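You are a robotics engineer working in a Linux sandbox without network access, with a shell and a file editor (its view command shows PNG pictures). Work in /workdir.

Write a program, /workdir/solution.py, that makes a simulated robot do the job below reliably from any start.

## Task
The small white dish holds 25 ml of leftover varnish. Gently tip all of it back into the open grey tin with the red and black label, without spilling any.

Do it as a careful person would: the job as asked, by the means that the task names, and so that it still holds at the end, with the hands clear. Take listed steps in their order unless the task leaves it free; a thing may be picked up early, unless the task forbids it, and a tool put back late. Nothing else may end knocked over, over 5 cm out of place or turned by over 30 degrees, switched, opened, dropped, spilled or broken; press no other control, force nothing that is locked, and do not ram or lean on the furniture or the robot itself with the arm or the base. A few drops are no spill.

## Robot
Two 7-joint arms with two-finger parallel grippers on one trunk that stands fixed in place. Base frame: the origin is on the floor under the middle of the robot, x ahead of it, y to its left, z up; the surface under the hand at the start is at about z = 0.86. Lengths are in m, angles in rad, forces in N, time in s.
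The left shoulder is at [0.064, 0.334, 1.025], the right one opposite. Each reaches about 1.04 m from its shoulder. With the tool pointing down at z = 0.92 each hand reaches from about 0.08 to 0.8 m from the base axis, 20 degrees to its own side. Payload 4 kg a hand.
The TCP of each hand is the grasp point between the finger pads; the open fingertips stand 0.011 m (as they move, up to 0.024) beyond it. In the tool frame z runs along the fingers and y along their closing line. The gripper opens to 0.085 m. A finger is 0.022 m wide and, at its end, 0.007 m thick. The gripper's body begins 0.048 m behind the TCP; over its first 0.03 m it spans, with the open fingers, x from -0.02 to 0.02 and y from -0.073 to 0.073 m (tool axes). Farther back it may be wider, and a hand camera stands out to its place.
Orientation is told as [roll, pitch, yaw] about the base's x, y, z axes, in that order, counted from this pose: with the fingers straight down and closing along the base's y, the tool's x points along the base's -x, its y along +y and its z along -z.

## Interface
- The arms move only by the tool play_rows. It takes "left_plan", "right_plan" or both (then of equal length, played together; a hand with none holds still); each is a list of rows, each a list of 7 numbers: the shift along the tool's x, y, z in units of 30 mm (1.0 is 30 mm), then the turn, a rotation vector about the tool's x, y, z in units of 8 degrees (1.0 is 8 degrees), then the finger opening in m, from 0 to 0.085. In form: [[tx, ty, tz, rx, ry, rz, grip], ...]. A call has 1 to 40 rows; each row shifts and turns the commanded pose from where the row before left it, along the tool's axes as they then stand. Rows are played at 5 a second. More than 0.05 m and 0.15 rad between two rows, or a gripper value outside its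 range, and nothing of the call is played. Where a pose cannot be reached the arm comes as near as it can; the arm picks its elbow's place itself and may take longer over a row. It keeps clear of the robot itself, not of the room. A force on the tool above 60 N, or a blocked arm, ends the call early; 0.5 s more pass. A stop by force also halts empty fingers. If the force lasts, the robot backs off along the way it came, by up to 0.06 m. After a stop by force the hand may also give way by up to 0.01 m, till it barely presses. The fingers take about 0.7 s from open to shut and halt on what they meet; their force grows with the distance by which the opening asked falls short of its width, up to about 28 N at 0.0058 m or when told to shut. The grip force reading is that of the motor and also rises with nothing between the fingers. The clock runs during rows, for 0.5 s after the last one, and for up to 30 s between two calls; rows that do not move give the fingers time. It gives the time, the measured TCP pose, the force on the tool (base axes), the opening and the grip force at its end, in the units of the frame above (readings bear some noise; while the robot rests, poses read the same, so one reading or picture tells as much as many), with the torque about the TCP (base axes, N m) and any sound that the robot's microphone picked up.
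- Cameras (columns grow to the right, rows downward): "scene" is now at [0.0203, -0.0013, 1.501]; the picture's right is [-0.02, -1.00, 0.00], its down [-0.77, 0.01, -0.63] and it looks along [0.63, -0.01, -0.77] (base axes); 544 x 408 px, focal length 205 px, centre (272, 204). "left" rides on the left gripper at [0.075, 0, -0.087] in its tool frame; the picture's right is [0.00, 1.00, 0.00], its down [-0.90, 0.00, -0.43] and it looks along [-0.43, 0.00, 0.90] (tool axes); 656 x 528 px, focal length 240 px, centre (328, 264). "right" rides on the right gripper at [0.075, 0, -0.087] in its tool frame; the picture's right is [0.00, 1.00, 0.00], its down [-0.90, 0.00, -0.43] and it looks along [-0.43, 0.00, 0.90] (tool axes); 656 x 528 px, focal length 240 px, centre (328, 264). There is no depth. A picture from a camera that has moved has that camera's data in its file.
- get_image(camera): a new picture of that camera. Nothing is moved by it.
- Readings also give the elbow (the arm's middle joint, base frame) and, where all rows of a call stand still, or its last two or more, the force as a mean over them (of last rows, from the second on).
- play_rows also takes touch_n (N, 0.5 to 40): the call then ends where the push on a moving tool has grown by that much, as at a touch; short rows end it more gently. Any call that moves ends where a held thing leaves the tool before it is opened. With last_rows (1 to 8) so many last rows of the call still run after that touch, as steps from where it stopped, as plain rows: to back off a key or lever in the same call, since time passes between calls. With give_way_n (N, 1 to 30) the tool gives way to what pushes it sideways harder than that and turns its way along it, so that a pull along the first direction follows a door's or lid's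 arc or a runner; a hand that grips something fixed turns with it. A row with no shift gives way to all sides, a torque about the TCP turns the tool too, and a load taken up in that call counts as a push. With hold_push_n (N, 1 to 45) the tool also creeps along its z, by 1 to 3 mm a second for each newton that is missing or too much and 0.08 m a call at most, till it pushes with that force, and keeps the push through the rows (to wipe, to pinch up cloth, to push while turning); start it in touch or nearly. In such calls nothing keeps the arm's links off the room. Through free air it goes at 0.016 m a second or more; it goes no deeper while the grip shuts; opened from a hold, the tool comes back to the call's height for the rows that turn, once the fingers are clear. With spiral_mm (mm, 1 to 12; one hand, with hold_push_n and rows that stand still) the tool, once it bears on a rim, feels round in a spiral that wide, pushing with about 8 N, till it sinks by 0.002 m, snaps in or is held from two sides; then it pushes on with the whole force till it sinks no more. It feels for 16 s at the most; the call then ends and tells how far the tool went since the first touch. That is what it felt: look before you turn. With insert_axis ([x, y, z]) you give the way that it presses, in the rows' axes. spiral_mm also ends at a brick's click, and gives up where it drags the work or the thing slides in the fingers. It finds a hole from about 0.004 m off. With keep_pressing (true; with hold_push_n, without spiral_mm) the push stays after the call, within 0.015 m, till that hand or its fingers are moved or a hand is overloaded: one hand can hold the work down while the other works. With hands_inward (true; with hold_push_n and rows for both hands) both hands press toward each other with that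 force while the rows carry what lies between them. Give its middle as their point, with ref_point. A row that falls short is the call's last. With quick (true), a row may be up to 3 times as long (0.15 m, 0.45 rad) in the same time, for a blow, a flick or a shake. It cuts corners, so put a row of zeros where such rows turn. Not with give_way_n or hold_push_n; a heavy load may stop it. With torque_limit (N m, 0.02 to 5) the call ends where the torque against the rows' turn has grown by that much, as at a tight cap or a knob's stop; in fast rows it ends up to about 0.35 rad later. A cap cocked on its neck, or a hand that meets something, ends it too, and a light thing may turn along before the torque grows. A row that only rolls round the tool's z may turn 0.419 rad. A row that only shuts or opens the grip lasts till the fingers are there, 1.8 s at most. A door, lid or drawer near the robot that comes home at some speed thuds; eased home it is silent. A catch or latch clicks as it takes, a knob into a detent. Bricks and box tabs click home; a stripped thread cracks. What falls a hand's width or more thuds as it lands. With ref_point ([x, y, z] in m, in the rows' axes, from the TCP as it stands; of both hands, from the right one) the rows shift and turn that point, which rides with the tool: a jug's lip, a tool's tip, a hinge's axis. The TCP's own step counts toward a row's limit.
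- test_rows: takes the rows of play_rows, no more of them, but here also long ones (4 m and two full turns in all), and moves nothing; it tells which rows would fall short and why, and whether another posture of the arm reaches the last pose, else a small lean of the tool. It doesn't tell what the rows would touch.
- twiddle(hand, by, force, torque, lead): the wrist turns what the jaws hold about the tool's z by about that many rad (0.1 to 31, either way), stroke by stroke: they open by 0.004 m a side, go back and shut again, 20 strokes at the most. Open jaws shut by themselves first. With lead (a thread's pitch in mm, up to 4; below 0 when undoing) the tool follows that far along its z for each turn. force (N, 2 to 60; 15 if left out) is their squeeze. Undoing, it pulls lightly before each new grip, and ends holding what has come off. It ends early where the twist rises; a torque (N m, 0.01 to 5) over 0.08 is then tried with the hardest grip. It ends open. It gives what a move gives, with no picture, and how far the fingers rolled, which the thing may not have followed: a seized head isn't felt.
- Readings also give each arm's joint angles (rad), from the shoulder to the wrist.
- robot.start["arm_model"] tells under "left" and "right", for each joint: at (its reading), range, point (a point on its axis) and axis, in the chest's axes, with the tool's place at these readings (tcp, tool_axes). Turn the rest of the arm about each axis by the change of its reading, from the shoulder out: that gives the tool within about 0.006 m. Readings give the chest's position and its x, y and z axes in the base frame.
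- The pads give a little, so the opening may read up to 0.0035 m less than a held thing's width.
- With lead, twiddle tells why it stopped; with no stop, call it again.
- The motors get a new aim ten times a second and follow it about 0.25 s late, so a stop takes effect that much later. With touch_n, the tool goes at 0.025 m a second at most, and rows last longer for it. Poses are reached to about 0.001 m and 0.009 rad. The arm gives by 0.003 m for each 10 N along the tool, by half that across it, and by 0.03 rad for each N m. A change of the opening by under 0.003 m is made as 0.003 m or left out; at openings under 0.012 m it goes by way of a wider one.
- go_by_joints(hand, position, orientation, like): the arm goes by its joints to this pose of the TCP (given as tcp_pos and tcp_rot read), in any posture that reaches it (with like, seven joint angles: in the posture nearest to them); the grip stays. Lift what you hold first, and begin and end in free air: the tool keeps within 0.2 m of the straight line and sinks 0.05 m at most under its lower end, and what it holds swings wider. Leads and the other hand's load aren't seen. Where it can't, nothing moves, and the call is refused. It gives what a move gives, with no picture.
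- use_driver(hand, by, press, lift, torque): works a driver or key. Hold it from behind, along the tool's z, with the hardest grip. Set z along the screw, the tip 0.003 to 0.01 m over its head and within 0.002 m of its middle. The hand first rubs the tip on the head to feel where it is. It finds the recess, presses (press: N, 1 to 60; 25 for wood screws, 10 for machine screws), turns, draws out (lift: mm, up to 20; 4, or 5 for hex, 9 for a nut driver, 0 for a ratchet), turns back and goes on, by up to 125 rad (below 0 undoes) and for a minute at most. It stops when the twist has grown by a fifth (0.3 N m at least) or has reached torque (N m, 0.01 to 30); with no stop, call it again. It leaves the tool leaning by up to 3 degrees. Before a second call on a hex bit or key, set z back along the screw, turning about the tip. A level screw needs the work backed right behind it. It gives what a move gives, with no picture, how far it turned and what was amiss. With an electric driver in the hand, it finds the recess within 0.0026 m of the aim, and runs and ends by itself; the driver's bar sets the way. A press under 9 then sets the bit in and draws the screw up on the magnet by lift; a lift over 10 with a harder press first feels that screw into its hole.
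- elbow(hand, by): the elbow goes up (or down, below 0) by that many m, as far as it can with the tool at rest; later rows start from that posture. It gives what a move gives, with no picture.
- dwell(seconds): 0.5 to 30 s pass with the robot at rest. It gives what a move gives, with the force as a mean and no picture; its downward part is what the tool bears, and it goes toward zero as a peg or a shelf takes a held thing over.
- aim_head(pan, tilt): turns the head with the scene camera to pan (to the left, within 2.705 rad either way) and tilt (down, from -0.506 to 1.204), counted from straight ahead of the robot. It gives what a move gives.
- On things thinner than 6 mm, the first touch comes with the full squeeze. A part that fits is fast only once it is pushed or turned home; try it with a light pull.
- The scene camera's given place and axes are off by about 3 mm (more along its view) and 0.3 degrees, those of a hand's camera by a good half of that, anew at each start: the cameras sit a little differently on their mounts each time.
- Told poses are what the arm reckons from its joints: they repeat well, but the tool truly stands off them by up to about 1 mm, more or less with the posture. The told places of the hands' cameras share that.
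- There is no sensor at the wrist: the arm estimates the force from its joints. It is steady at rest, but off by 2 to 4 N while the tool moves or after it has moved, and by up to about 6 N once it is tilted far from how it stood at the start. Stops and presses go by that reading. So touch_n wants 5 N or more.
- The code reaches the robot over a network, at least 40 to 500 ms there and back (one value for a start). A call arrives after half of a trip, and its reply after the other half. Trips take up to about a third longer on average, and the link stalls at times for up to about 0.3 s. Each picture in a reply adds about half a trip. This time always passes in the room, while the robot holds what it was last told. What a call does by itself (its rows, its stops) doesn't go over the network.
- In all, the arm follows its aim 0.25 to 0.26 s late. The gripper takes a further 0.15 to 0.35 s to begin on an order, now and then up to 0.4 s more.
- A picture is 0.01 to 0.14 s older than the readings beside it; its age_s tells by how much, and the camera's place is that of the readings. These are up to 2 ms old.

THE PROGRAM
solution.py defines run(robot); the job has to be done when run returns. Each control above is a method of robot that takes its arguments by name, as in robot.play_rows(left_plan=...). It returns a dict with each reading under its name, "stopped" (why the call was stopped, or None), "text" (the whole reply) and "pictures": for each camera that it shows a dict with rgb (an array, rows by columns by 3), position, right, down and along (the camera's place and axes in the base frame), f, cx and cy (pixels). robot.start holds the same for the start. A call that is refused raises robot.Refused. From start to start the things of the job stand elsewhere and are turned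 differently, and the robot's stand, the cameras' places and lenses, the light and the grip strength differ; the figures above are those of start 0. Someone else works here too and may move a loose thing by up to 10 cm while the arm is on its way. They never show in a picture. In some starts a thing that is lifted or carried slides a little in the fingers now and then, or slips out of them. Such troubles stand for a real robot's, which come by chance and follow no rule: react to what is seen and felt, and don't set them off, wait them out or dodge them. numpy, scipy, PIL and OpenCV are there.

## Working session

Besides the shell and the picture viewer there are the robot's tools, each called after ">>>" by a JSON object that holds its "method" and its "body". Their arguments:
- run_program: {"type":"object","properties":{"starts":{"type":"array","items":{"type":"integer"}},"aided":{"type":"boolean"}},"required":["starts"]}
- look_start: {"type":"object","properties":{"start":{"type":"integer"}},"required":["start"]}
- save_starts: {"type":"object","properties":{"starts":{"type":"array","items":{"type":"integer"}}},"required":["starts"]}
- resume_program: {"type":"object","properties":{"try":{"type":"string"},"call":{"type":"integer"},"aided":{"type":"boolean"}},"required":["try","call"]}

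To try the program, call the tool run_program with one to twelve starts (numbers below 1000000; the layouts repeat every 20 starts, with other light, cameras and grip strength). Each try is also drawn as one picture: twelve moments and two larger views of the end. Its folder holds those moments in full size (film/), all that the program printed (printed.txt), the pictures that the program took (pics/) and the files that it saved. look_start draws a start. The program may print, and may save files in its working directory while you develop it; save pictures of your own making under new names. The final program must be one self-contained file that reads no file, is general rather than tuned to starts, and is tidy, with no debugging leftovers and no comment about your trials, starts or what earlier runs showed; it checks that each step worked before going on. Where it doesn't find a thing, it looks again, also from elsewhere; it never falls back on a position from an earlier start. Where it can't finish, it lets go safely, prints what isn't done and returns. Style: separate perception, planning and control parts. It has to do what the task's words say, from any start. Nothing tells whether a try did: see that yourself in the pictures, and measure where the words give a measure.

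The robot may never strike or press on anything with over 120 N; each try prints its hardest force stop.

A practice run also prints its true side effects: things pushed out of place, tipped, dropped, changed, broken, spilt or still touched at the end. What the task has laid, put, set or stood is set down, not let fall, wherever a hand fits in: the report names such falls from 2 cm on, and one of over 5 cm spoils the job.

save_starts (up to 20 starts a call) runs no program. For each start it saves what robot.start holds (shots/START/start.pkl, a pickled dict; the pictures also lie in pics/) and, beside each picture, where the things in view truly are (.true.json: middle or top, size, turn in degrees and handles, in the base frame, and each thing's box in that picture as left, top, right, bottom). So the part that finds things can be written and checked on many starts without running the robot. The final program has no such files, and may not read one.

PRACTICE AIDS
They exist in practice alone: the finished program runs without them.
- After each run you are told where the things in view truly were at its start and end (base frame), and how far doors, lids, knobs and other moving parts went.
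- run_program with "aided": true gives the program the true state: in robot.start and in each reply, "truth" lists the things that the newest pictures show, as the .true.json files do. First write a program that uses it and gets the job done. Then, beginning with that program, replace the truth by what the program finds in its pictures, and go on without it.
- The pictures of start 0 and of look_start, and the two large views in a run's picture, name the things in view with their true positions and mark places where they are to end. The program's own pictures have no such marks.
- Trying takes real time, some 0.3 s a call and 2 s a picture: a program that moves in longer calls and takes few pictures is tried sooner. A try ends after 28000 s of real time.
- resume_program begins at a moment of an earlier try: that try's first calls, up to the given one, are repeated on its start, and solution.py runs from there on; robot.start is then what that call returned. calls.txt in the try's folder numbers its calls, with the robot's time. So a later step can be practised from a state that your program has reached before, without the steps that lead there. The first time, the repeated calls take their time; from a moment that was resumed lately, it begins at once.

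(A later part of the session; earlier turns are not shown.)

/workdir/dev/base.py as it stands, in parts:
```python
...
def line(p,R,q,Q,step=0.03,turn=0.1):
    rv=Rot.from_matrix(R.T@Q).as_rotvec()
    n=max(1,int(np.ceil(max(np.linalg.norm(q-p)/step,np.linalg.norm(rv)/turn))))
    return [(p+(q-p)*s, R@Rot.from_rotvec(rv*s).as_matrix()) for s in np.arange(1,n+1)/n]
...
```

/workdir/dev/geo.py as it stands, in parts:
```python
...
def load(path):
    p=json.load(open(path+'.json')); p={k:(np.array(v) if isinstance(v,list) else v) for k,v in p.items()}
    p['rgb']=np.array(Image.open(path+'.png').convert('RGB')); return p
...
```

View /workdir/pics/a.png

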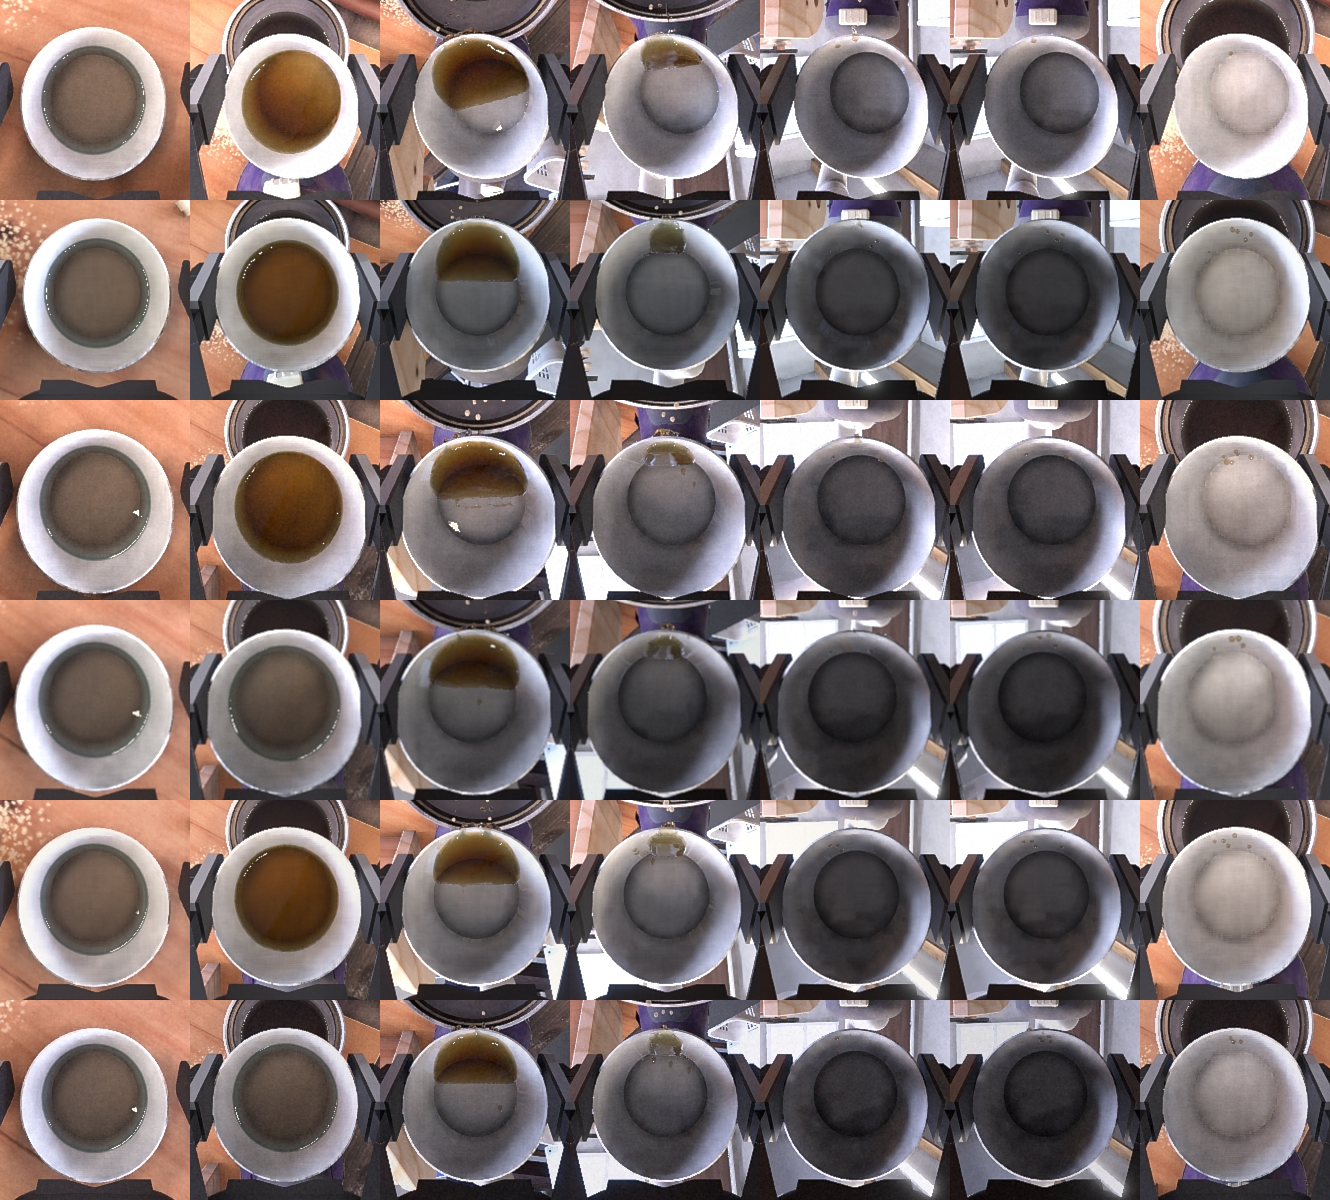

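```bash
cd /workdir; cat > src/a_head.py <<'EOF'
"""Tip the varnish from the small white dish back into the open tin.

The right hand surveys the bench with its camera, takes the dish across its rim
with leaning fingers, tips it about its lip over the middle of the tin and sets
it back. Parts: geometry, perception, planning, control and the job's steps.
Lengths are in m and angles in rad; axes are the base's unless said otherwise.
"""
import copy
from dataclasses import dataclass

import cv2
import numpy as np
from scipy import ndimage
from scipy.optimize import least_squares
from scipy.spatial.transform import Rotation

# ------------------------------------------------------------------ geometry

UP = np.array([0.0, 0.0, 1.0])
TOOL_DOWN = np.diag([-1.0, 1.0, -1.0])
RIGHT_SHOULDER = np.array([0.064, -0.334, 1.025])
BENCH_Z = 0.86
OPEN, SHUT = 0.085, 0.0


@dataclass(frozen=True)
class Vessel:
    """A round open vessel whose rim shows from above as a light ring, `band` wide."""
    name: str
    radius: float
    height: float
    band: float
    dark_inside: bool


DISH = Vessel("dish", radius=0.034, height=0.031, band=0.005, dark_inside=False)
TIN = Vessel("tin", radius=0.0545, height=0.120, band=0.004, dark_inside=True)
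DISH_FOOT_RADIUS = 0.024


@dataclass(frozen=True)
class Pose:
    """A frame: its origin and its axes as columns."""
    p: np.ndarray
    R: np.ndarray

    def __matmul__(self, inner):
        return Pose(self.place(inner.p), self.R @ inner.R)

    def inverse(self):
        return Pose(-self.p @ self.R, self.R.T)

    def place(self, points):
        return points @ self.R.T + self.p

    def shifted(self, by):
        return Pose(self.p + by, self.R)

    def at_height(self, z):
        return self.shifted((z - self.p[2]) * UP)

    def turn_to(self, other):
        """The rotation vector, in own axes, that leads to the other frame."""
        return Rotation.from_matrix(self.R.T @ other.R).as_rotvec()

    def gap_to(self, other):
        """The distance and the angle to the other frame."""
        return np.linalg.norm(other.p - self.p), np.linalg.norm(self.turn_to(other))

    def toward(self, other, share):
        return Pose(self.p + share * (other.p - self.p), self.R @ turned(share * self.turn_to(other)))


def turned(rotation_vector):
    return Rotation.from_rotvec(rotation_vector).as_matrix()


def unit(vector):
    return vector / np.linalg.norm(vector)


def heading(azimuth):
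    """Level unit vectors at these azimuths."""
    azimuth = np.asarray(azimuth, float)
    return np.stack([np.cos(azimuth), np.sin(azimuth), np.zeros_like(azimuth)], -1)


def circle(count):
    return heading(np.arange(count) * 2 * np.pi / count)


def level_distance(points, place):
    return np.linalg.norm(points[..., :2] - place[:2], axis=-1)


def level_grid(middle, reach, cell, z):
    ticks = np.arange(-reach, reach + cell / 2, cell)
    x, y = np.meshgrid(middle[0] + ticks, middle[1] + ticks, indexing="ij")
    return np.stack([x, y, np.full_like(x, z)], -1)

EOF
cat > src/b_percep.py <<'EOF'

# ---------------------------------------------------------------- perception

class View:
    """A picture from a hand's camera, with its geometry and the part that the hand leaves clear."""

    def __init__(self, picture, holding=False):
        self.rgb = np.asarray(picture["rgb"], np.float32)
        self.position = np.asarray(picture["position"], float)
        self.axes = np.array([picture[key] for key in ("right", "down", "along")], float)
        self.f = picture["f"]
        self.centre = np.array([picture["cx"], picture["cy"]]) - 0.5
        # High on white and on bare metal, low on wood, varnish and dark things.
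        self.paleness = self.rgb[..., 2] - 0.5 * self.rgb[..., 0]
        rows, columns = np.indices(self.paleness.shape)
        down, side = (rows - self.centre[1]) / self.f, np.abs(columns - self.centre[0]) / self.f
        clear = down < -0.05 + 0.3 * np.minimum(side, 0.45) if holding else (down < 0.11) | ((side < 0.33) & (down < 0.62))
        self.clear = clear.astype(np.float32)

    def within_grip(self, frame):
        """The same picture told in the frame of a thing between the fingers."""
        view = copy.copy(self)
        view.position, view.axes = frame.inverse().place(self.position), self.axes @ frame.R
        view.clear = np.ones_like(self.clear)
        return view

    def sample(self, image, points):
        """The image's values where an array of points (rows, columns, 3) shows."""
        local = (points - self.position) @ self.axes.T
        pixels = (self.centre + self.f * local[..., :2] / np.maximum(local[..., 2:], 1e-3)).astype(np.float32)
        return cv2.remap(image, pixels[..., 0], pixels[..., 1], cv2.INTER_LINEAR)

    def sees(self, points):
        return self.sample(self.clear, points) > 0.99


def ring_evidence(view, vessel, grid):
    """How well the vessel's light ring fits round each grid point, and how much of that ring is in view."""
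    cell, size = grid[1, 0, 0] - grid[0, 0, 0], len(grid)
    margin = int((vessel.radius + vessel.band) / cell) + 2
    wide = level_grid(grid.mean(axis=(0, 1)), (size - 1 + 2 * margin) * cell / 2, cell, grid[0, 0, 2])
    pale, seen = view.sample(cv2.GaussianBlur(view.paleness, (0, 0), 0.8), wide), view.sees(wide)

    def at(image, offset):
        i, j = margin + np.round(offset[:2] / cell).astype(int)
        return image[i:i + size, j:j + size]

    spokes = circle(32)
    fit, share = np.zeros((2, size, size), np.float32)
    for spoke in spokes:
        outside = spoke * (vessel.radius + vessel.band)
        ground = at(pale, outside)
        if vessel.dark_inside:
            ground = np.maximum(ground, at(pale, spoke * (vessel.radius - 1.8 * vessel.band)))
        valid = at(seen, outside) & at(seen, spoke * (vessel.radius - vessel.band))
        fit += valid * np.clip((at(pale, spoke * (vessel.radius - vessel.band / 2)) - ground) / 40, -0.5, 1)
        share += valid
    return fit / len(spokes), share / len(spokes)


def rim_candidates(views, vessel, middle, reach, heights):
    """The likeliest few places of the middle of the vessel's rim."""
    grids = np.array([level_grid(middle, reach, 0.002, z) for z in heights])
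    scores = np.zeros(grids.shape[:3])
    for score, grid in zip(scores, grids):
        fit, share = np.sum([ring_evidence(view, vessel, grid) for view in views], axis=0)
        score[:] = fit / np.maximum(share, 0.5 * len(views))
    places = []
    while len(places) < 3 and scores.max() > 0.2:
        places.append(grids.reshape(-1, 3)[scores.argmax()])
        scores[level_distance(grids, places[-1]) < vessel.radius] = 0
    return places


def outline_points(view, centre, radius, window):
    """On each spoke in view, the point near a level circle where it darkens most outward, and whether that is an edge."""
    spokes = circle(90)
    pixel = np.linalg.norm(centre - view.position) / view.f
    radii = radius + np.arange(-window - 2 * pixel, window + 2 * pixel, pixel / 4)
    points = centre + spokes[:, None] * radii[None, :, None]
    fall = -ndimage.gaussian_filter1d(view.sample(view.paleness, points), 3.0, axis=1, order=1, mode="nearest")
    fall[:, np.abs(radii - radius) > window] = 0
    seen = view.sees(points).all(axis=1)
    return points[np.arange(len(spokes)), fall.argmax(axis=1)][seen], fall.max(axis=1)[seen] > 0.8


def fit_rim(views, vessel, guess):
    """The middle of the level circle that fits the rim's outer edge in all views, or None if little confirms it.

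    With one view the known radius gives the distance; with several the parallax does.
    """
    centre, radius = guess, vessel.radius
    for window in (0.006, 0.003, 0.002):
        found = [outline_points(view, centre, radius, window) for view in views]
        origins = np.concatenate([np.tile(view.position, (edge.sum(), 1)) for view, (_, edge) in zip(views, found)])
        rays = np.concatenate([points[edge] for points, edge in found]) - origins
        if len(rays) < 30:
            return None

        def misses(x):
            return level_distance(origins + rays * ((x[2] - origins[:, 2]) / rays[:, 2])[:, None], x) - x[3]

        fit = least_squares(lambda x: np.append(misses(x), x[3] - vessel.radius), [*centre, radius],
                            loss="soft_l1", f_scale=0.0005, x_scale=0.001)
        centre, radius = fit.x[:3], fit.x[3]
        if np.linalg.norm(centre - guess) > 0.025:
            return None
    support = np.sum(np.abs(misses(fit.x)) < 0.0015) / sum(len(edge) for _, edge in found)
    return centre if support > 0.7 and abs(radius - vessel.radius) < 0.003 else None


def find_rim(views, vessel, middle, reach, heights):
    """The middle of the vessel's rim, within reach of the given middle and near one of the heights, or None."""
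    for guess in rim_candidates(views, vessel, middle, reach, heights):
        rim = fit_rim(views, vessel, guess)
        if rim is not None:
            return rim
    return None


def find_on_bench(views, vessel, middle, reach):
    return find_rim(views, vessel, middle, reach, BENCH_Z + vessel.height + np.array([-0.01, 0.0, 0.01, 0.02]))


def find_again(view, vessel, rim, reach):
    """Where a rim that was seen before is now, at the same height, or None."""
    seen = find_rim([view], vessel, rim, reach, [rim[2]])
    if seen is None or abs(seen[2] - rim[2]) > 0.012:
        return None
    ray = seen - view.position
    return view.position + ray * (rim[2] - view.position[2]) / ray[2]


def dish_offset(view, frame):
    """How far the held dish's rim is from where the frame has it, in the frame's axes, or None."""
    return find_rim([view.within_grip(frame)], DISH, np.zeros(3), 0.02, np.arange(-0.02, 0.011, 0.005))


def varnish_share(view, frame):
    """The share of a level dish's floor that varnish covers: it is darker and yellower than the white wall."""
    view = view.within_grip(frame)

    def colours(radii, z):
        return view.sample(view.rgb, radii[:, None, None] * circle(72) + z * UP).reshape(-1, 3) + 1

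    wall = colours(np.linspace(0.88, 0.95, 4) * DISH.radius, 0.0)
    floor = colours(np.sqrt(np.linspace(0.01, 1, 30)) * DISH_FOOT_RADIUS, -0.8 * DISH.height) / np.median(wall, axis=0)
    return np.mean((floor[:, 2] < 0.7) & (floor[:, 2] < 0.8 * floor[:, 0]))


def stereo_points(first, second, lowest, highest):
    """Surface points between two heights, from two pictures taken side by side."""
    baseline = np.linalg.norm(second.position - first.position)
    right = (second.position - first.position) / baseline
    along = unit(right * right[2] - UP)
    ticks = np.arange(-320, 320) / first.f
    rays = along + ticks[None, :, None] * right + ticks[:, None, None] * np.cross(along, right)
    images, seen = [], []
    for view in (first, second):
        seen.append(view.sees(view.position + rays))
        brightened = 255 * (view.sample(view.rgb, view.position + rays) / 255) ** 0.7
        images.append(cv2.GaussianBlur(brightened, (0, 0), 0.7).astype(np.uint8))
    least, most = first.f * baseline / (first.position[2] - np.array([lowest, highest]))
    matcher = cv2.StereoSGBM_create(int(least), 16 * int(np.ceil((most - least) / 16)), 5, P1=500, P2=3000,
                                    disp12MaxDiff=1, uniquenessRatio=10, speckleWindowSize=60, speckleRange=1,
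                                    mode=cv2.STEREO_SGBM_MODE_HH)
    disparity = matcher.compute(*images) / 16.0
    rows, columns = np.nonzero((disparity >= least) & seen[0])
    shift = disparity[rows, columns]
    in_both = seen[1][rows, np.maximum(np.round(columns - shift).astype(int), 0)]
    return (first.position + rays[rows, columns] * (first.f * baseline / shift)[:, None])[in_both]


@dataclass(frozen=True)
class Relief:
    """The height of whatever stands on the bench, over a level grid."""
    grid: np.ndarray
    heights: np.ndarray

    CELL, REACH, LOWEST, HIGHEST = 0.004, 0.36, BENCH_Z - 0.02, BENCH_Z + 0.24

    @classmethod
    def from_views(cls, views, middle):
        """Keeps the surface points on which three pairs of pictures agree; unseen places count as their neighbours."""
        grid = level_grid(middle, cls.REACH, cls.CELL, cls.LOWEST)
        shape = (*grid.shape[:2], round((cls.HIGHEST - cls.LOWEST) / cls.CELL))
        votes, hits = np.zeros((2, *shape), np.uint8)
        pairs = [(a, b) for k, a in enumerate(views) for b in views[:k]
                 if 0.03 < np.linalg.norm(a.position - b.position) < 0.11]
        for pair in pairs:
            index = np.round((stereo_points(*pair, cls.LOWEST, cls.HIGHEST) - grid[0, 0]) / cls.CELL).astype(int)
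            filled = np.zeros(shape, bool)
            filled[tuple(index[np.all((index >= 0) & (index < shape), axis=1)].T)] = True
            votes += ndimage.maximum_filter(filled, (1, 1, 3))
            hits += filled
        solid = (hits >= 2) & (votes >= 3)
        patches, _ = ndimage.label(solid, np.ones((3, 3, 3)))
        solid &= np.bincount(patches.ravel())[patches] >= 20
        heights = cls.LOWEST + cls.CELL * (solid * np.arange(shape[2])).max(axis=2)
        nearest = ndimage.distance_transform_edt(~solid.any(axis=2), return_distances=False, return_indices=True)
        return cls(grid, heights[tuple(nearest)])


@dataclass(frozen=True)
class Scene:
    """The middles of the two rims, and what stands round them."""
    dish: np.ndarray
    tin: np.ndarray
    relief: Relief

EOF
cat > src/c_plan.py <<'EOF'

# ------------------------------------------------------------------ planning
#
# Moves are planned for the dish's frame: the origin in the middle of the rim, z out of the
# opening, x toward the lip that pours. A grip is the tool's pose in that frame.

LEANS = np.radians([24, 30, 36, 42])
FULL_TILT, UTMOST_TILT = np.radians([102, 114])
GRIP_DEPTH = 0.005      # of the TCP beyond the rim's middle, along the fingers
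POUR_GAP = 0.02         # between the tin's rim and the lowest part of dish or fingers
ROOMY, TIGHT = 0.025, 0.004


def box_points(x, y, z):
    ticks = [np.linspace(low, high, int(np.ceil((high - low) / 0.012)) + 1) for low, high in (x, y, z)]
    return np.stack(np.meshgrid(*ticks), -1).reshape(-1, 3)


def mirrored(points):
    return np.concatenate([points, points * [1, -1, 1]])


def tube_points(radius, z):
    return np.concatenate([radius * circle(20) + height * UP for height in np.arange(*z, 0.015)])


FINGER_POINTS = mirrored(box_points((-0.011, 0.011), (0.034, 0.053), (-0.02, 0.018)))
HAND_POINTS = np.concatenate([
    FINGER_POINTS,
    mirrored(box_points((-0.02, 0.02), (0.034, 0.073), (-0.10, -0.02))),    # finger links
    tube_points(0.04, (-0.205, -0.095)),                                    # gripper body
    tube_points(0.05, (-0.37, -0.21)),                                      # wrist
    box_points((0.065, 0.10), (-0.015, 0.015), (-0.115, -0.082)),           # camera
    box_points((0.04, 0.082), (-0.047, 0.047), (-0.167, -0.138)),           # wrist housing
])
DISH_POINTS = np.concatenate([DISH.radius * circle(24), DISH_FOOT_RADIUS * circle(24) - DISH.height * UP])


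def grip_with(lean):
    """Fingers across the rim, leaning toward the lip, so that the hand stays above the dish when that is tipped."""
    axes = turned([0, -lean, 0]) @ np.diag([1.0, -1.0, -1.0])
    return Pose(GRIP_DEPTH * axes[:, 2], axes)


def standing(rim, azimuth):
    return Pose(rim, turned(azimuth * UP))


def tipped(tin, azimuth, tilt, grip):
    """The dish with its lip over the tin's middle, as low as dish and fingers allow."""
    axes = turned(azimuth * UP) @ turned([0, tilt, 0])
    from_lip = Pose(-DISH.radius * axes[:, 0], axes)
    lowest = from_lip.place(np.concatenate([DISH_POINTS, grip.place(FINGER_POINTS)]))[:, 2].min()
    return from_lip.shifted(tin + (POUR_GAP - lowest) * UP)


class Room:
    """Distances to everything that rises above the surface under the dish, the dish itself left out."""

    def __init__(self, scene):
        relief, self.cell = scene.relief, Relief.CELL
        to_dish, to_tin = level_distance(relief.grid, scene.dish), level_distance(relief.grid, scene.tin)
        ground = np.median(relief.heights[np.abs(to_dish - DISH.radius - 0.025) < 0.01])
        heights = np.where(relief.heights > ground + 0.006, relief.heights, -np.inf)
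        heights[to_dish < DISH.radius + 0.01] = -np.inf
        heights[to_tin < TIN.radius] = scene.tin[2]
        self.corner = relief.grid[0, 0]
        levels = np.arange(Relief.LOWEST, Relief.HIGHEST + 2 * ROOMY, self.cell)
        self.distances = self.cell * ndimage.distance_transform_edt(levels > heights[..., None] + 1e-6)
        self.top = heights[np.minimum(to_dish, to_tin) < 0.16].max()

    def clearance(self, tool_poses):
        points = np.concatenate([pose.place(HAND_POINTS) for pose in tool_poses])
        index = (points - self.corner) / self.cell
        return ndimage.map_coordinates(self.distances, index.T, order=1, cval=ROOMY).min(initial=ROOMY)

    def carry_height(self):
        """The height of the dish's rim at which its foot passes over everything near."""
        return self.top + ROOMY + DISH.height


@dataclass(frozen=True)
class Plan:
    lean: float
    take_azimuth: float
    pour_azimuth: float


def way_to_dish(scene, room, azimuth, grip):
    """Tool poses from the carrying height down to the grip."""
    dish = standing(scene.dish, azimuth)
    return [dish.at_height(z) @ grip for z in np.linspace(room.carry_height(), scene.dish[2], 10)]


def way_of_pour(scene, azimuth, grip, tilt):
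    return [tipped(scene.tin, azimuth, step, grip) @ grip for step in np.linspace(0, tilt, 10)]


def carry_way(start, end, start_azimuth, end_azimuth, height, shares):
    """Level dish frames between two places; the azimuths are not wrapped, as the wrist cannot turn on and on."""
    return [standing(start + share * (end - start), start_azimuth + share * (end_azimuth - start_azimuth)).at_height(height)
            for share in shares]


def pour_choices(scene, room, grip):
    """(worth, azimuth) of the pours that have room. Tipping is easiest across the line from the shoulder."""
    outward = scene.tin - RIGHT_SHOULDER
    across = np.arctan2(outward[1], outward[0]) - np.pi / 2
    choices = []
    for side, cost in ((across, 0.0), (across + np.pi, 0.008)):
        for off in np.radians(np.arange(-40, 41, 10)):
            usual, utmost = (room.clearance(way_of_pour(scene, side + off, grip, tilt)[4:]) for tilt in (FULL_TILT, UTMOST_TILT))
            if usual > TIGHT:
                choices.append((usual + 0.3 * utmost - cost - 0.015 * off ** 2, side + off))
    return choices


def ranked_plans(scene, room):
    """All ways to take and tip the dish that have room: the roomiest with the least turn between them first."""
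    ranked = []
    for lean in LEANS:
        grip = grip_with(lean)
        pours = pour_choices(scene, room, grip)
        for take in np.radians(np.arange(-110, 181, 10)):
            clearance = room.clearance(way_to_dish(scene, room, take, grip))
            if clearance > TIGHT:
                ranked += [(1.5 * clearance + worth - 0.003 * abs(take - pour), Plan(lean, take, pour)) for worth, pour in pours]
    return [plan for _, plan in sorted(ranked, key=lambda entry: -entry[0])]


def hand_turn(start, azimuth, goal):
    """Tool poses from a start with the fingers down and the camera toward the trunk to a goal at this azimuth."""
    turn = azimuth - np.pi
    unturned = Pose(goal.p, turned(-turn * UP) @ goal.R)

    def at(share):
        pose = start.toward(unturned, share)
        return Pose(pose.p, turned(share * turn * UP) @ pose.R)
    return at


def survey_poses(middle):
    """A grid of viewpoints over the middle, in an order that winds through it."""
    spots = [(x, y * side) for x, side in ((0.08, 1), (0.01, -1), (-0.06, 1)) for y in (-0.08, 0.0, 0.08)]
    return [Pose(np.array([middle[0] + x + 0.02, middle[1] + y, BENCH_Z + 0.33]), TOOL_DOWN) for x, y in spots]

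EOF
cat > dev/t_plan.py <<'EOF'
import sys,glob,pickle,time,json
exec(''.join(open(f).read() for f in sorted(glob.glob('src/[abc]_*.py'))))
from PIL import Image
np.set_printoptions(precision=1,suppress=True,linewidth=170)
out=[]
for d in sorted(glob.glob('runs/00[45]_*'))[:6]:
    R=[pickle.load(open(f,'rb')) for f in sorted(glob.glob(d+'/0[0-5]_s?.pkl'))]
    V=[View(r['pictures']['right']) for r in R]
    t0=time.time(); m=np.array([0.45,-0.1]); sc=Scene(find_on_bench(V,DISH,m,0.25),find_on_bench(V,TIN,m,0.25),Relief.from_views(V,m)); t1=time.time()
    room=Room(sc); pl=ranked_plans(sc,room); p=pl[0]; g=grip_with(p.lean)
    print(d,'%.1f %.1f'%(t1-t0,time.time()-t1),len(pl),np.degrees([p.lean,p.take_azimuth,p.pour_azimuth]),'top %.3f'%room.top,1000*np.array([room.clearance(way_to_dish(sc,room,p.take_azimuth,g)),room.clearance(way_of_pour(sc,p.pour_azimuth,g,FULL_TILT)),room.clearance(way_of_pour(sc,p.pour_azimuth,g,UTMOST_TILT))]))
    H=sc.relief.heights
    im=cv2.applyColorMap(np.clip((H-0.85)/0.2*255,0,255).astype(np.uint8),cv2.COLORMAP_TURBO)[...,::-1].copy()
    out.append(cv2.resize(im[::-1,::-1],None,fx=2,fy=2,interpolation=cv2.INTER_NEAREST))
Image.fromarray(np.vstack([np.hstack(out[:3]),np.hstack(out[3:6])])).save('pics/a.png')
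# held dish
for d in sorted(glob.glob('runs/00[45]_*')):
    lean=np.radians(42 if '004' in d else 33); line=[]
    for n in ('at','over','p24','p48','p72','p102','back'):
        r=pickle.load(open(glob.glob(d+f'/*_{n}.pkl')[0],'rb')); v=View(r['pictures']['right'])
        Ct=np.array([[0,1,0],[-0.9026,0,-0.4305],[-0.4305,0,0.9026]]); R=v.axes.T@Ct; tool=Pose(v.position-R@[0.075,0,-0.087],R)
        fr=tool@grip_with(lean).inverse(); o=dish_offset(v,fr)
        line.append(f"{n} {None if o is None else o*1000}"+(f" v{varnish_share(v,fr@Pose(o,np.eye(3))):.2f}" if o is not None and n in('at','over','back') else ''))
    print(d[5:],' '.join(line))
EOF
python3 dev/t_plan.py
```

```text
Traceback (most recent call last):
  File "/workdir/dev/t_plan.py", line 10, in <module>
    room=Room(sc); pl=ranked_plans(sc,room); p=pl[0]; g=grip_with(p.lean)
                                               ~~^^^
IndexError: list index out of range
```

View /workdir/pics/a.png

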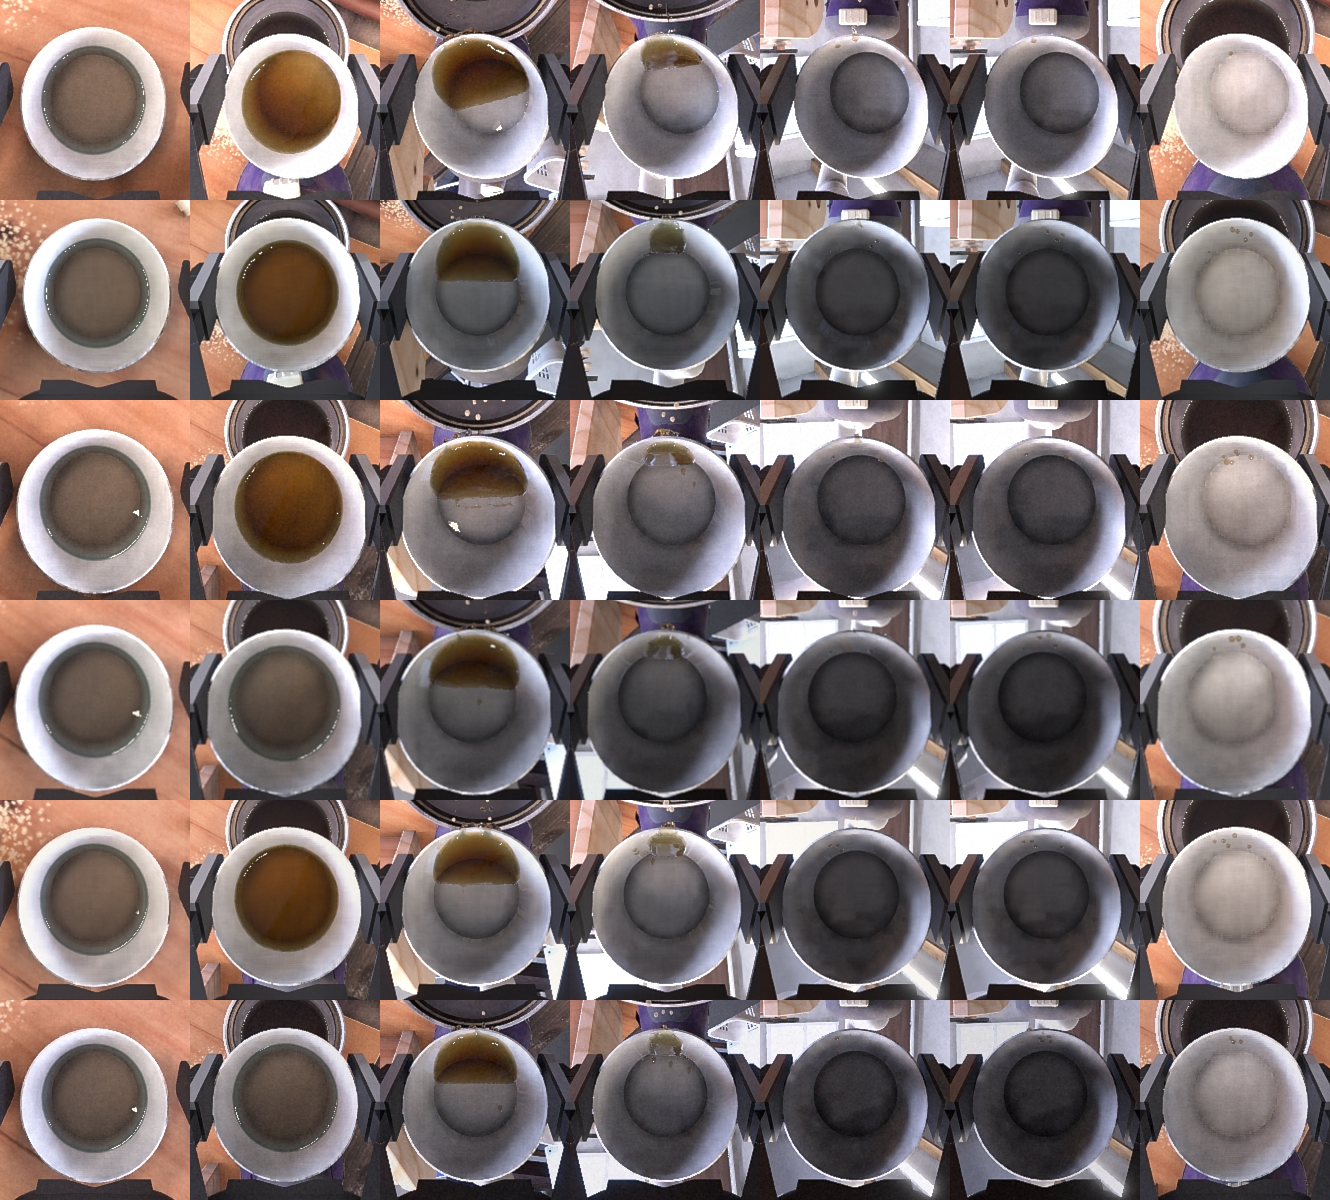

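```bash
cd /workdir && ls -la . src dev && cat src/a_head.py src/b_percep.py
```

```text
.:
total 36
drwxr-xr-x  8 agent agent 4096 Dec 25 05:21 .
drwxr-xr-x 22 root  root  4096 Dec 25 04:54 ..
drwxr-xr-x  2 agent agent 4096 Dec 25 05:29 dev
drwxr-xr-x  2 agent agent 4096 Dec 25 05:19 pics
drwxr-xr-x 13 agent agent 4096 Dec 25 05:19 runs
drwxr-xr-x 22 agent agent 4096 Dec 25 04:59 shots
-rw-r--r--  1 agent agent 3660 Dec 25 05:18 solution.py
drwxr-xr-x  2 agent agent 4096 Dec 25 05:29 src
drwxr-xr-x  3 agent agent 4096 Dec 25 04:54 start0

dev:
total 48
drwxr-xr-x 2 agent agent 4096 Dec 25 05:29 .
drwxr-xr-x 8 agent agent 4096 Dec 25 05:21 ..
-rw-r--r-- 1 agent agent 6574 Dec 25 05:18 aided_v2.py
-rw-r--r-- 1 agent agent 3170 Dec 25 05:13 base.py
-rw-r--r-- 1 agent agent  686 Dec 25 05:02 geo.py
-rw-r--r-- 1 agent agent  923 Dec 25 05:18 hand.py
-rw-r--r-- 1 agent agent 1402 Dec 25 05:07 kin.py
-rw-r--r-- 1 agent agent  325 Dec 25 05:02 sheet.py
-rw-r--r-- 1 agent agent 1888 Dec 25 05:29 t_plan.py
-rw-r--r-- 1 agent agent 1107 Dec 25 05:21 t_rim.py
-rw-r--r-- 1 agent agent  822 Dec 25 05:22 t_st.py

src:
total 32
drwxr-xr-x 2 agent agent  4096 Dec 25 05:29 .
drwxr-xr-x 8 agent agent  4096 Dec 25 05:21 ..
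-rw-r--r-- 1 agent agent  2984 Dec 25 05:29 a_head.py
-rw-r--r-- 1 agent agent 10411 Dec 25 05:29 b_percep.py
-rw-r--r-- 1 agent agent  6521 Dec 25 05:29 c_plan.py
"""Tip the varnish from the small white dish back into the open tin.

The right hand surveys the bench with its camera, takes the dish across its rim
with leaning fingers, tips it about its lip over the middle of the tin and sets
it back. Parts: geometry, perception, planning, control and the job's steps.
Lengths are in m and angles in rad; axes are the base's unless said otherwise.
"""
import copy
from dataclasses import dataclass

import cv2
import numpy as np
from scipy import ndimage
from scipy.optimize import least_squares
from scipy.spatial.transform import Rotation

# ------------------------------------------------------------------ geometry

UP = np.array([0.0, 0.0, 1.0])
TOOL_DOWN = np.diag([-1.0, 1.0, -1.0])
RIGHT_SHOULDER = np.array([0.064, -0.334, 1.025])
BENCH_Z = 0.86
OPEN, SHUT = 0.085, 0.0


@dataclass(frozen=True)
class Vessel:
    """A round open vessel whose rim shows from above as a light ring, `band` wide."""
    name: str
    radius: float
    height: float
    band: float
    dark_inside: bool


DISH = Vessel("dish", radius=0.034, height=0.031, band=0.005, dark_inside=False)
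TIN = Vessel("tin", radius=0.0545, height=0.120, band=0.004, dark_inside=True)
DISH_FOOT_RADIUS = 0.024


@dataclass(frozen=True)
class Pose:
    """A frame: its origin and its axes as columns."""
    p: np.ndarray
    R: np.ndarray

    def __matmul__(self, inner):
        return Pose(self.place(inner.p), self.R @ inner.R)

    def inverse(self):
        return Pose(-self.p @ self.R, self.R.T)

    def place(self, points):
        return points @ self.R.T + self.p

    def shifted(self, by):
        return Pose(self.p + by, self.R)

    def at_height(self, z):
        return self.shifted((z - self.p[2]) * UP)

    def turn_to(self, other):
        """The rotation vector, in own axes, that leads to the other frame."""
        return Rotation.from_matrix(self.R.T @ other.R).as_rotvec()

    def gap_to(self, other):
        """The distance and the angle to the other frame."""
        return np.linalg.norm(other.p - self.p), np.linalg.norm(self.turn_to(other))

    def toward(self, other, share):
        return Pose(self.p + share * (other.p - self.p), self.R @ turned(share * self.turn_to(other)))


def turned(rotation_vector):
    return Rotation.from_rotvec(rotation_vector).as_matrix()


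def unit(vector):
    return vector / np.linalg.norm(vector)


def heading(azimuth):
    """Level unit vectors at these azimuths."""
    azimuth = np.asarray(azimuth, float)
    return np.stack([np.cos(azimuth), np.sin(azimuth), np.zeros_like(azimuth)], -1)


def circle(count):
    return heading(np.arange(count) * 2 * np.pi / count)


def level_distance(points, place):
    return np.linalg.norm(points[..., :2] - place[:2], axis=-1)


def level_grid(middle, reach, cell, z):
    ticks = np.arange(-reach, reach + cell / 2, cell)
    x, y = np.meshgrid(middle[0] + ticks, middle[1] + ticks, indexing="ij")
    return np.stack([x, y, np.full_like(x, z)], -1)


# ---------------------------------------------------------------- perception

class View:
    """A picture from a hand's camera, with its geometry and the part that the hand leaves clear."""

    def __init__(self, picture, holding=False):
        self.rgb = np.asarray(picture["rgb"], np.float32)
        self.position = np.asarray(picture["position"], float)
        self.axes = np.array([picture[key] for key in ("right", "down", "along")], float)
        self.f = picture["f"]
        self.centre = np.array([picture["cx"], picture["cy"]]) - 0.5
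        # High on white and on bare metal, low on wood, varnish and dark things.
        self.paleness = self.rgb[..., 2] - 0.5 * self.rgb[..., 0]
        rows, columns = np.indices(self.paleness.shape)
        down, side = (rows - self.centre[1]) / self.f, np.abs(columns - self.centre[0]) / self.f
        clear = down < -0.05 + 0.3 * np.minimum(side, 0.45) if holding else (down < 0.11) | ((side < 0.33) & (down < 0.62))
        self.clear = clear.astype(np.float32)

    def within_grip(self, frame):
        """The same picture told in the frame of a thing between the fingers."""
        view = copy.copy(self)
        view.position, view.axes = frame.inverse().place(self.position), self.axes @ frame.R
        view.clear = np.ones_like(self.clear)
        return view

    def sample(self, image, points):
        """The image's values where an array of points (rows, columns, 3) shows."""
        local = (points - self.position) @ self.axes.T
        pixels = (self.centre + self.f * local[..., :2] / np.maximum(local[..., 2:], 1e-3)).astype(np.float32)
        return cv2.remap(image, pixels[..., 0], pixels[..., 1], cv2.INTER_LINEAR)

    def sees(self, points):
        return self.sample(self.clear, points) > 0.99


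def ring_evidence(view, vessel, grid):
    """How well the vessel's light ring fits round each grid point, and how much of that ring is in view."""
    cell, size = grid[1, 0, 0] - grid[0, 0, 0], len(grid)
    margin = int((vessel.radius + vessel.band) / cell) + 2
    wide = level_grid(grid.mean(axis=(0, 1)), (size - 1 + 2 * margin) * cell / 2, cell, grid[0, 0, 2])
    pale, seen = view.sample(cv2.GaussianBlur(view.paleness, (0, 0), 0.8), wide), view.sees(wide)

    def at(image, offset):
        i, j = margin + np.round(offset[:2] / cell).astype(int)
        return image[i:i + size, j:j + size]

    spokes = circle(32)
    fit, share = np.zeros((2, size, size), np.float32)
    for spoke in spokes:
        outside = spoke * (vessel.radius + vessel.band)
        ground = at(pale, outside)
        if vessel.dark_inside:
            ground = np.maximum(ground, at(pale, spoke * (vessel.radius - 1.8 * vessel.band)))
        valid = at(seen, outside) & at(seen, spoke * (vessel.radius - vessel.band))
        fit += valid * np.clip((at(pale, spoke * (vessel.radius - vessel.band / 2)) - ground) / 40, -0.5, 1)
        share += valid
    return fit / len(spokes), share / len(spokes)


def rim_candidates(views, vessel, middle, reach, heights):
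    """The likeliest few places of the middle of the vessel's rim."""
    grids = np.array([level_grid(middle, reach, 0.002, z) for z in heights])
    scores = np.zeros(grids.shape[:3])
    for score, grid in zip(scores, grids):
        fit, share = np.sum([ring_evidence(view, vessel, grid) for view in views], axis=0)
        score[:] = fit / np.maximum(share, 0.5 * len(views))
    places = []
    while len(places) < 3 and scores.max() > 0.2:
        places.append(grids.reshape(-1, 3)[scores.argmax()])
        scores[level_distance(grids, places[-1]) < vessel.radius] = 0
    return places


def outline_points(view, centre, radius, window):
    """On each spoke in view, the point near a level circle where it darkens most outward, and whether that is an edge."""
    spokes = circle(90)
    pixel = np.linalg.norm(centre - view.position) / view.f
    radii = radius + np.arange(-window - 2 * pixel, window + 2 * pixel, pixel / 4)
    points = centre + spokes[:, None] * radii[None, :, None]
    fall = -ndimage.gaussian_filter1d(view.sample(view.paleness, points), 3.0, axis=1, order=1, mode="nearest")
    fall[:, np.abs(radii - radius) > window] = 0
    seen = view.sees(points).all(axis=1)
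    return points[np.arange(len(spokes)), fall.argmax(axis=1)][seen], fall.max(axis=1)[seen] > 0.8


def fit_rim(views, vessel, guess):
    """The middle of the level circle that fits the rim's outer edge in all views, or None if little confirms it.

    With one view the known radius gives the distance; with several the parallax does.
    """
    centre, radius = guess, vessel.radius
    for window in (0.006, 0.003, 0.002):
        found = [outline_points(view, centre, radius, window) for view in views]
        origins = np.concatenate([np.tile(view.position, (edge.sum(), 1)) for view, (_, edge) in zip(views, found)])
        rays = np.concatenate([points[edge] for points, edge in found]) - origins
        if len(rays) < 30:
            return None

        def misses(x):
            return level_distance(origins + rays * ((x[2] - origins[:, 2]) / rays[:, 2])[:, None], x) - x[3]

        fit = least_squares(lambda x: np.append(misses(x), x[3] - vessel.radius), [*centre, radius],
                            loss="soft_l1", f_scale=0.0005, x_scale=0.001)
        centre, radius = fit.x[:3], fit.x[3]
        if np.linalg.norm(centre - guess) > 0.025:
            return None
    support = np.sum(np.abs(misses(fit.x)) < 0.0015) / sum(len(edge) for _, edge in found)
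    return centre if support > 0.7 and abs(radius - vessel.radius) < 0.003 else None


def find_rim(views, vessel, middle, reach, heights):
    """The middle of the vessel's rim, within reach of the given middle and near one of the heights, or None."""
    for guess in rim_candidates(views, vessel, middle, reach, heights):
        rim = fit_rim(views, vessel, guess)
        if rim is not None:
            return rim
    return None


def find_on_bench(views, vessel, middle, reach):
    return find_rim(views, vessel, middle, reach, BENCH_Z + vessel.height + np.array([-0.01, 0.0, 0.01, 0.02]))


def find_again(view, vessel, rim, reach):
    """Where a rim that was seen before is now, at the same height, or None."""
    seen = find_rim([view], vessel, rim, reach, [rim[2]])
    if seen is None or abs(seen[2] - rim[2]) > 0.012:
        return None
    ray = seen - view.position
    return view.position + ray * (rim[2] - view.position[2]) / ray[2]


def dish_offset(view, frame):
    """How far the held dish's rim is from where the frame has it, in the frame's axes, or None."""
    return find_rim([view.within_grip(frame)], DISH, np.zeros(3), 0.02, np.arange(-0.02, 0.011, 0.005))


def varnish_share(view, frame):
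    """The share of a level dish's floor that varnish covers: it is darker and yellower than the white wall."""
    view = view.within_grip(frame)

    def colours(radii, z):
        return view.sample(view.rgb, radii[:, None, None] * circle(72) + z * UP).reshape(-1, 3) + 1

    wall = colours(np.linspace(0.88, 0.95, 4) * DISH.radius, 0.0)
    floor = colours(np.sqrt(np.linspace(0.01, 1, 30)) * DISH_FOOT_RADIUS, -0.8 * DISH.height) / np.median(wall, axis=0)
    return np.mean((floor[:, 2] < 0.7) & (floor[:, 2] < 0.8 * floor[:, 0]))


def stereo_points(first, second, lowest, highest):
    """Surface points between two heights, from two pictures taken side by side."""
    baseline = np.linalg.norm(second.position - first.position)
    right = (second.position - first.position) / baseline
    along = unit(right * right[2] - UP)
    ticks = np.arange(-320, 320) / first.f
    rays = along + ticks[None, :, None] * right + ticks[:, None, None] * np.cross(along, right)
    images, seen = [], []
    for view in (first, second):
        seen.append(view.sees(view.position + rays))
        brightened = 255 * (view.sample(view.rgb, view.position + rays) / 255) ** 0.7
        images.append(cv2.GaussianBlur(brightened, (0, 0), 0.7).astype(np.uint8))
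    least, most = first.f * baseline / (first.position[2] - np.array([lowest, highest]))
    matcher = cv2.StereoSGBM_create(int(least), 16 * int(np.ceil((most - least) / 16)), 5, P1=500, P2=3000,
                                    disp12MaxDiff=1, uniquenessRatio=10, speckleWindowSize=60, speckleRange=1,
                                    mode=cv2.STEREO_SGBM_MODE_HH)
    disparity = matcher.compute(*images) / 16.0
    rows, columns = np.nonzero((disparity >= least) & seen[0])
    shift = disparity[rows, columns]
    in_both = seen[1][rows, np.maximum(np.round(columns - shift).astype(int), 0)]
    return (first.position + rays[rows, columns] * (first.f * baseline / shift)[:, None])[in_both]


@dataclass(frozen=True)
class Relief:
    """The height of whatever stands on the bench, over a level grid."""
    grid: np.ndarray
    heights: np.ndarray

    CELL, REACH, LOWEST, HIGHEST = 0.004, 0.36, BENCH_Z - 0.02, BENCH_Z + 0.24

    @classmethod
    def from_views(cls, views, middle):
        """Keeps the surface points on which three pairs of pictures agree; unseen places count as their neighbours."""
        grid = level_grid(middle, cls.REACH, cls.CELL, cls.LOWEST)
        shape = (*grid.shape[:2], round((cls.HIGHEST - cls.LOWEST) / cls.CELL))
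        votes, hits = np.zeros((2, *shape), np.uint8)
        pairs = [(a, b) for k, a in enumerate(views) for b in views[:k]
                 if 0.03 < np.linalg.norm(a.position - b.position) < 0.11]
        for pair in pairs:
            index = np.round((stereo_points(*pair, cls.LOWEST, cls.HIGHEST) - grid[0, 0]) / cls.CELL).astype(int)
            filled = np.zeros(shape, bool)
            filled[tuple(index[np.all((index >= 0) & (index < shape), axis=1)].T)] = True
            votes += ndimage.maximum_filter(filled, (1, 1, 3))
            hits += filled
        solid = (hits >= 2) & (votes >= 3)
        patches, _ = ndimage.label(solid, np.ones((3, 3, 3)))
        solid &= np.bincount(patches.ravel())[patches] >= 20
        heights = cls.LOWEST + cls.CELL * (solid * np.arange(shape[2])).max(axis=2)
        nearest = ndimage.distance_transform_edt(~solid.any(axis=2), return_distances=False, return_indices=True)
        return cls(grid, heights[tuple(nearest)])


@dataclass(frozen=True)
class Scene:
    """The middles of the two rims, and what stands round them."""
    dish: np.ndarray
    tin: np.ndarray
    relief: Relief
```

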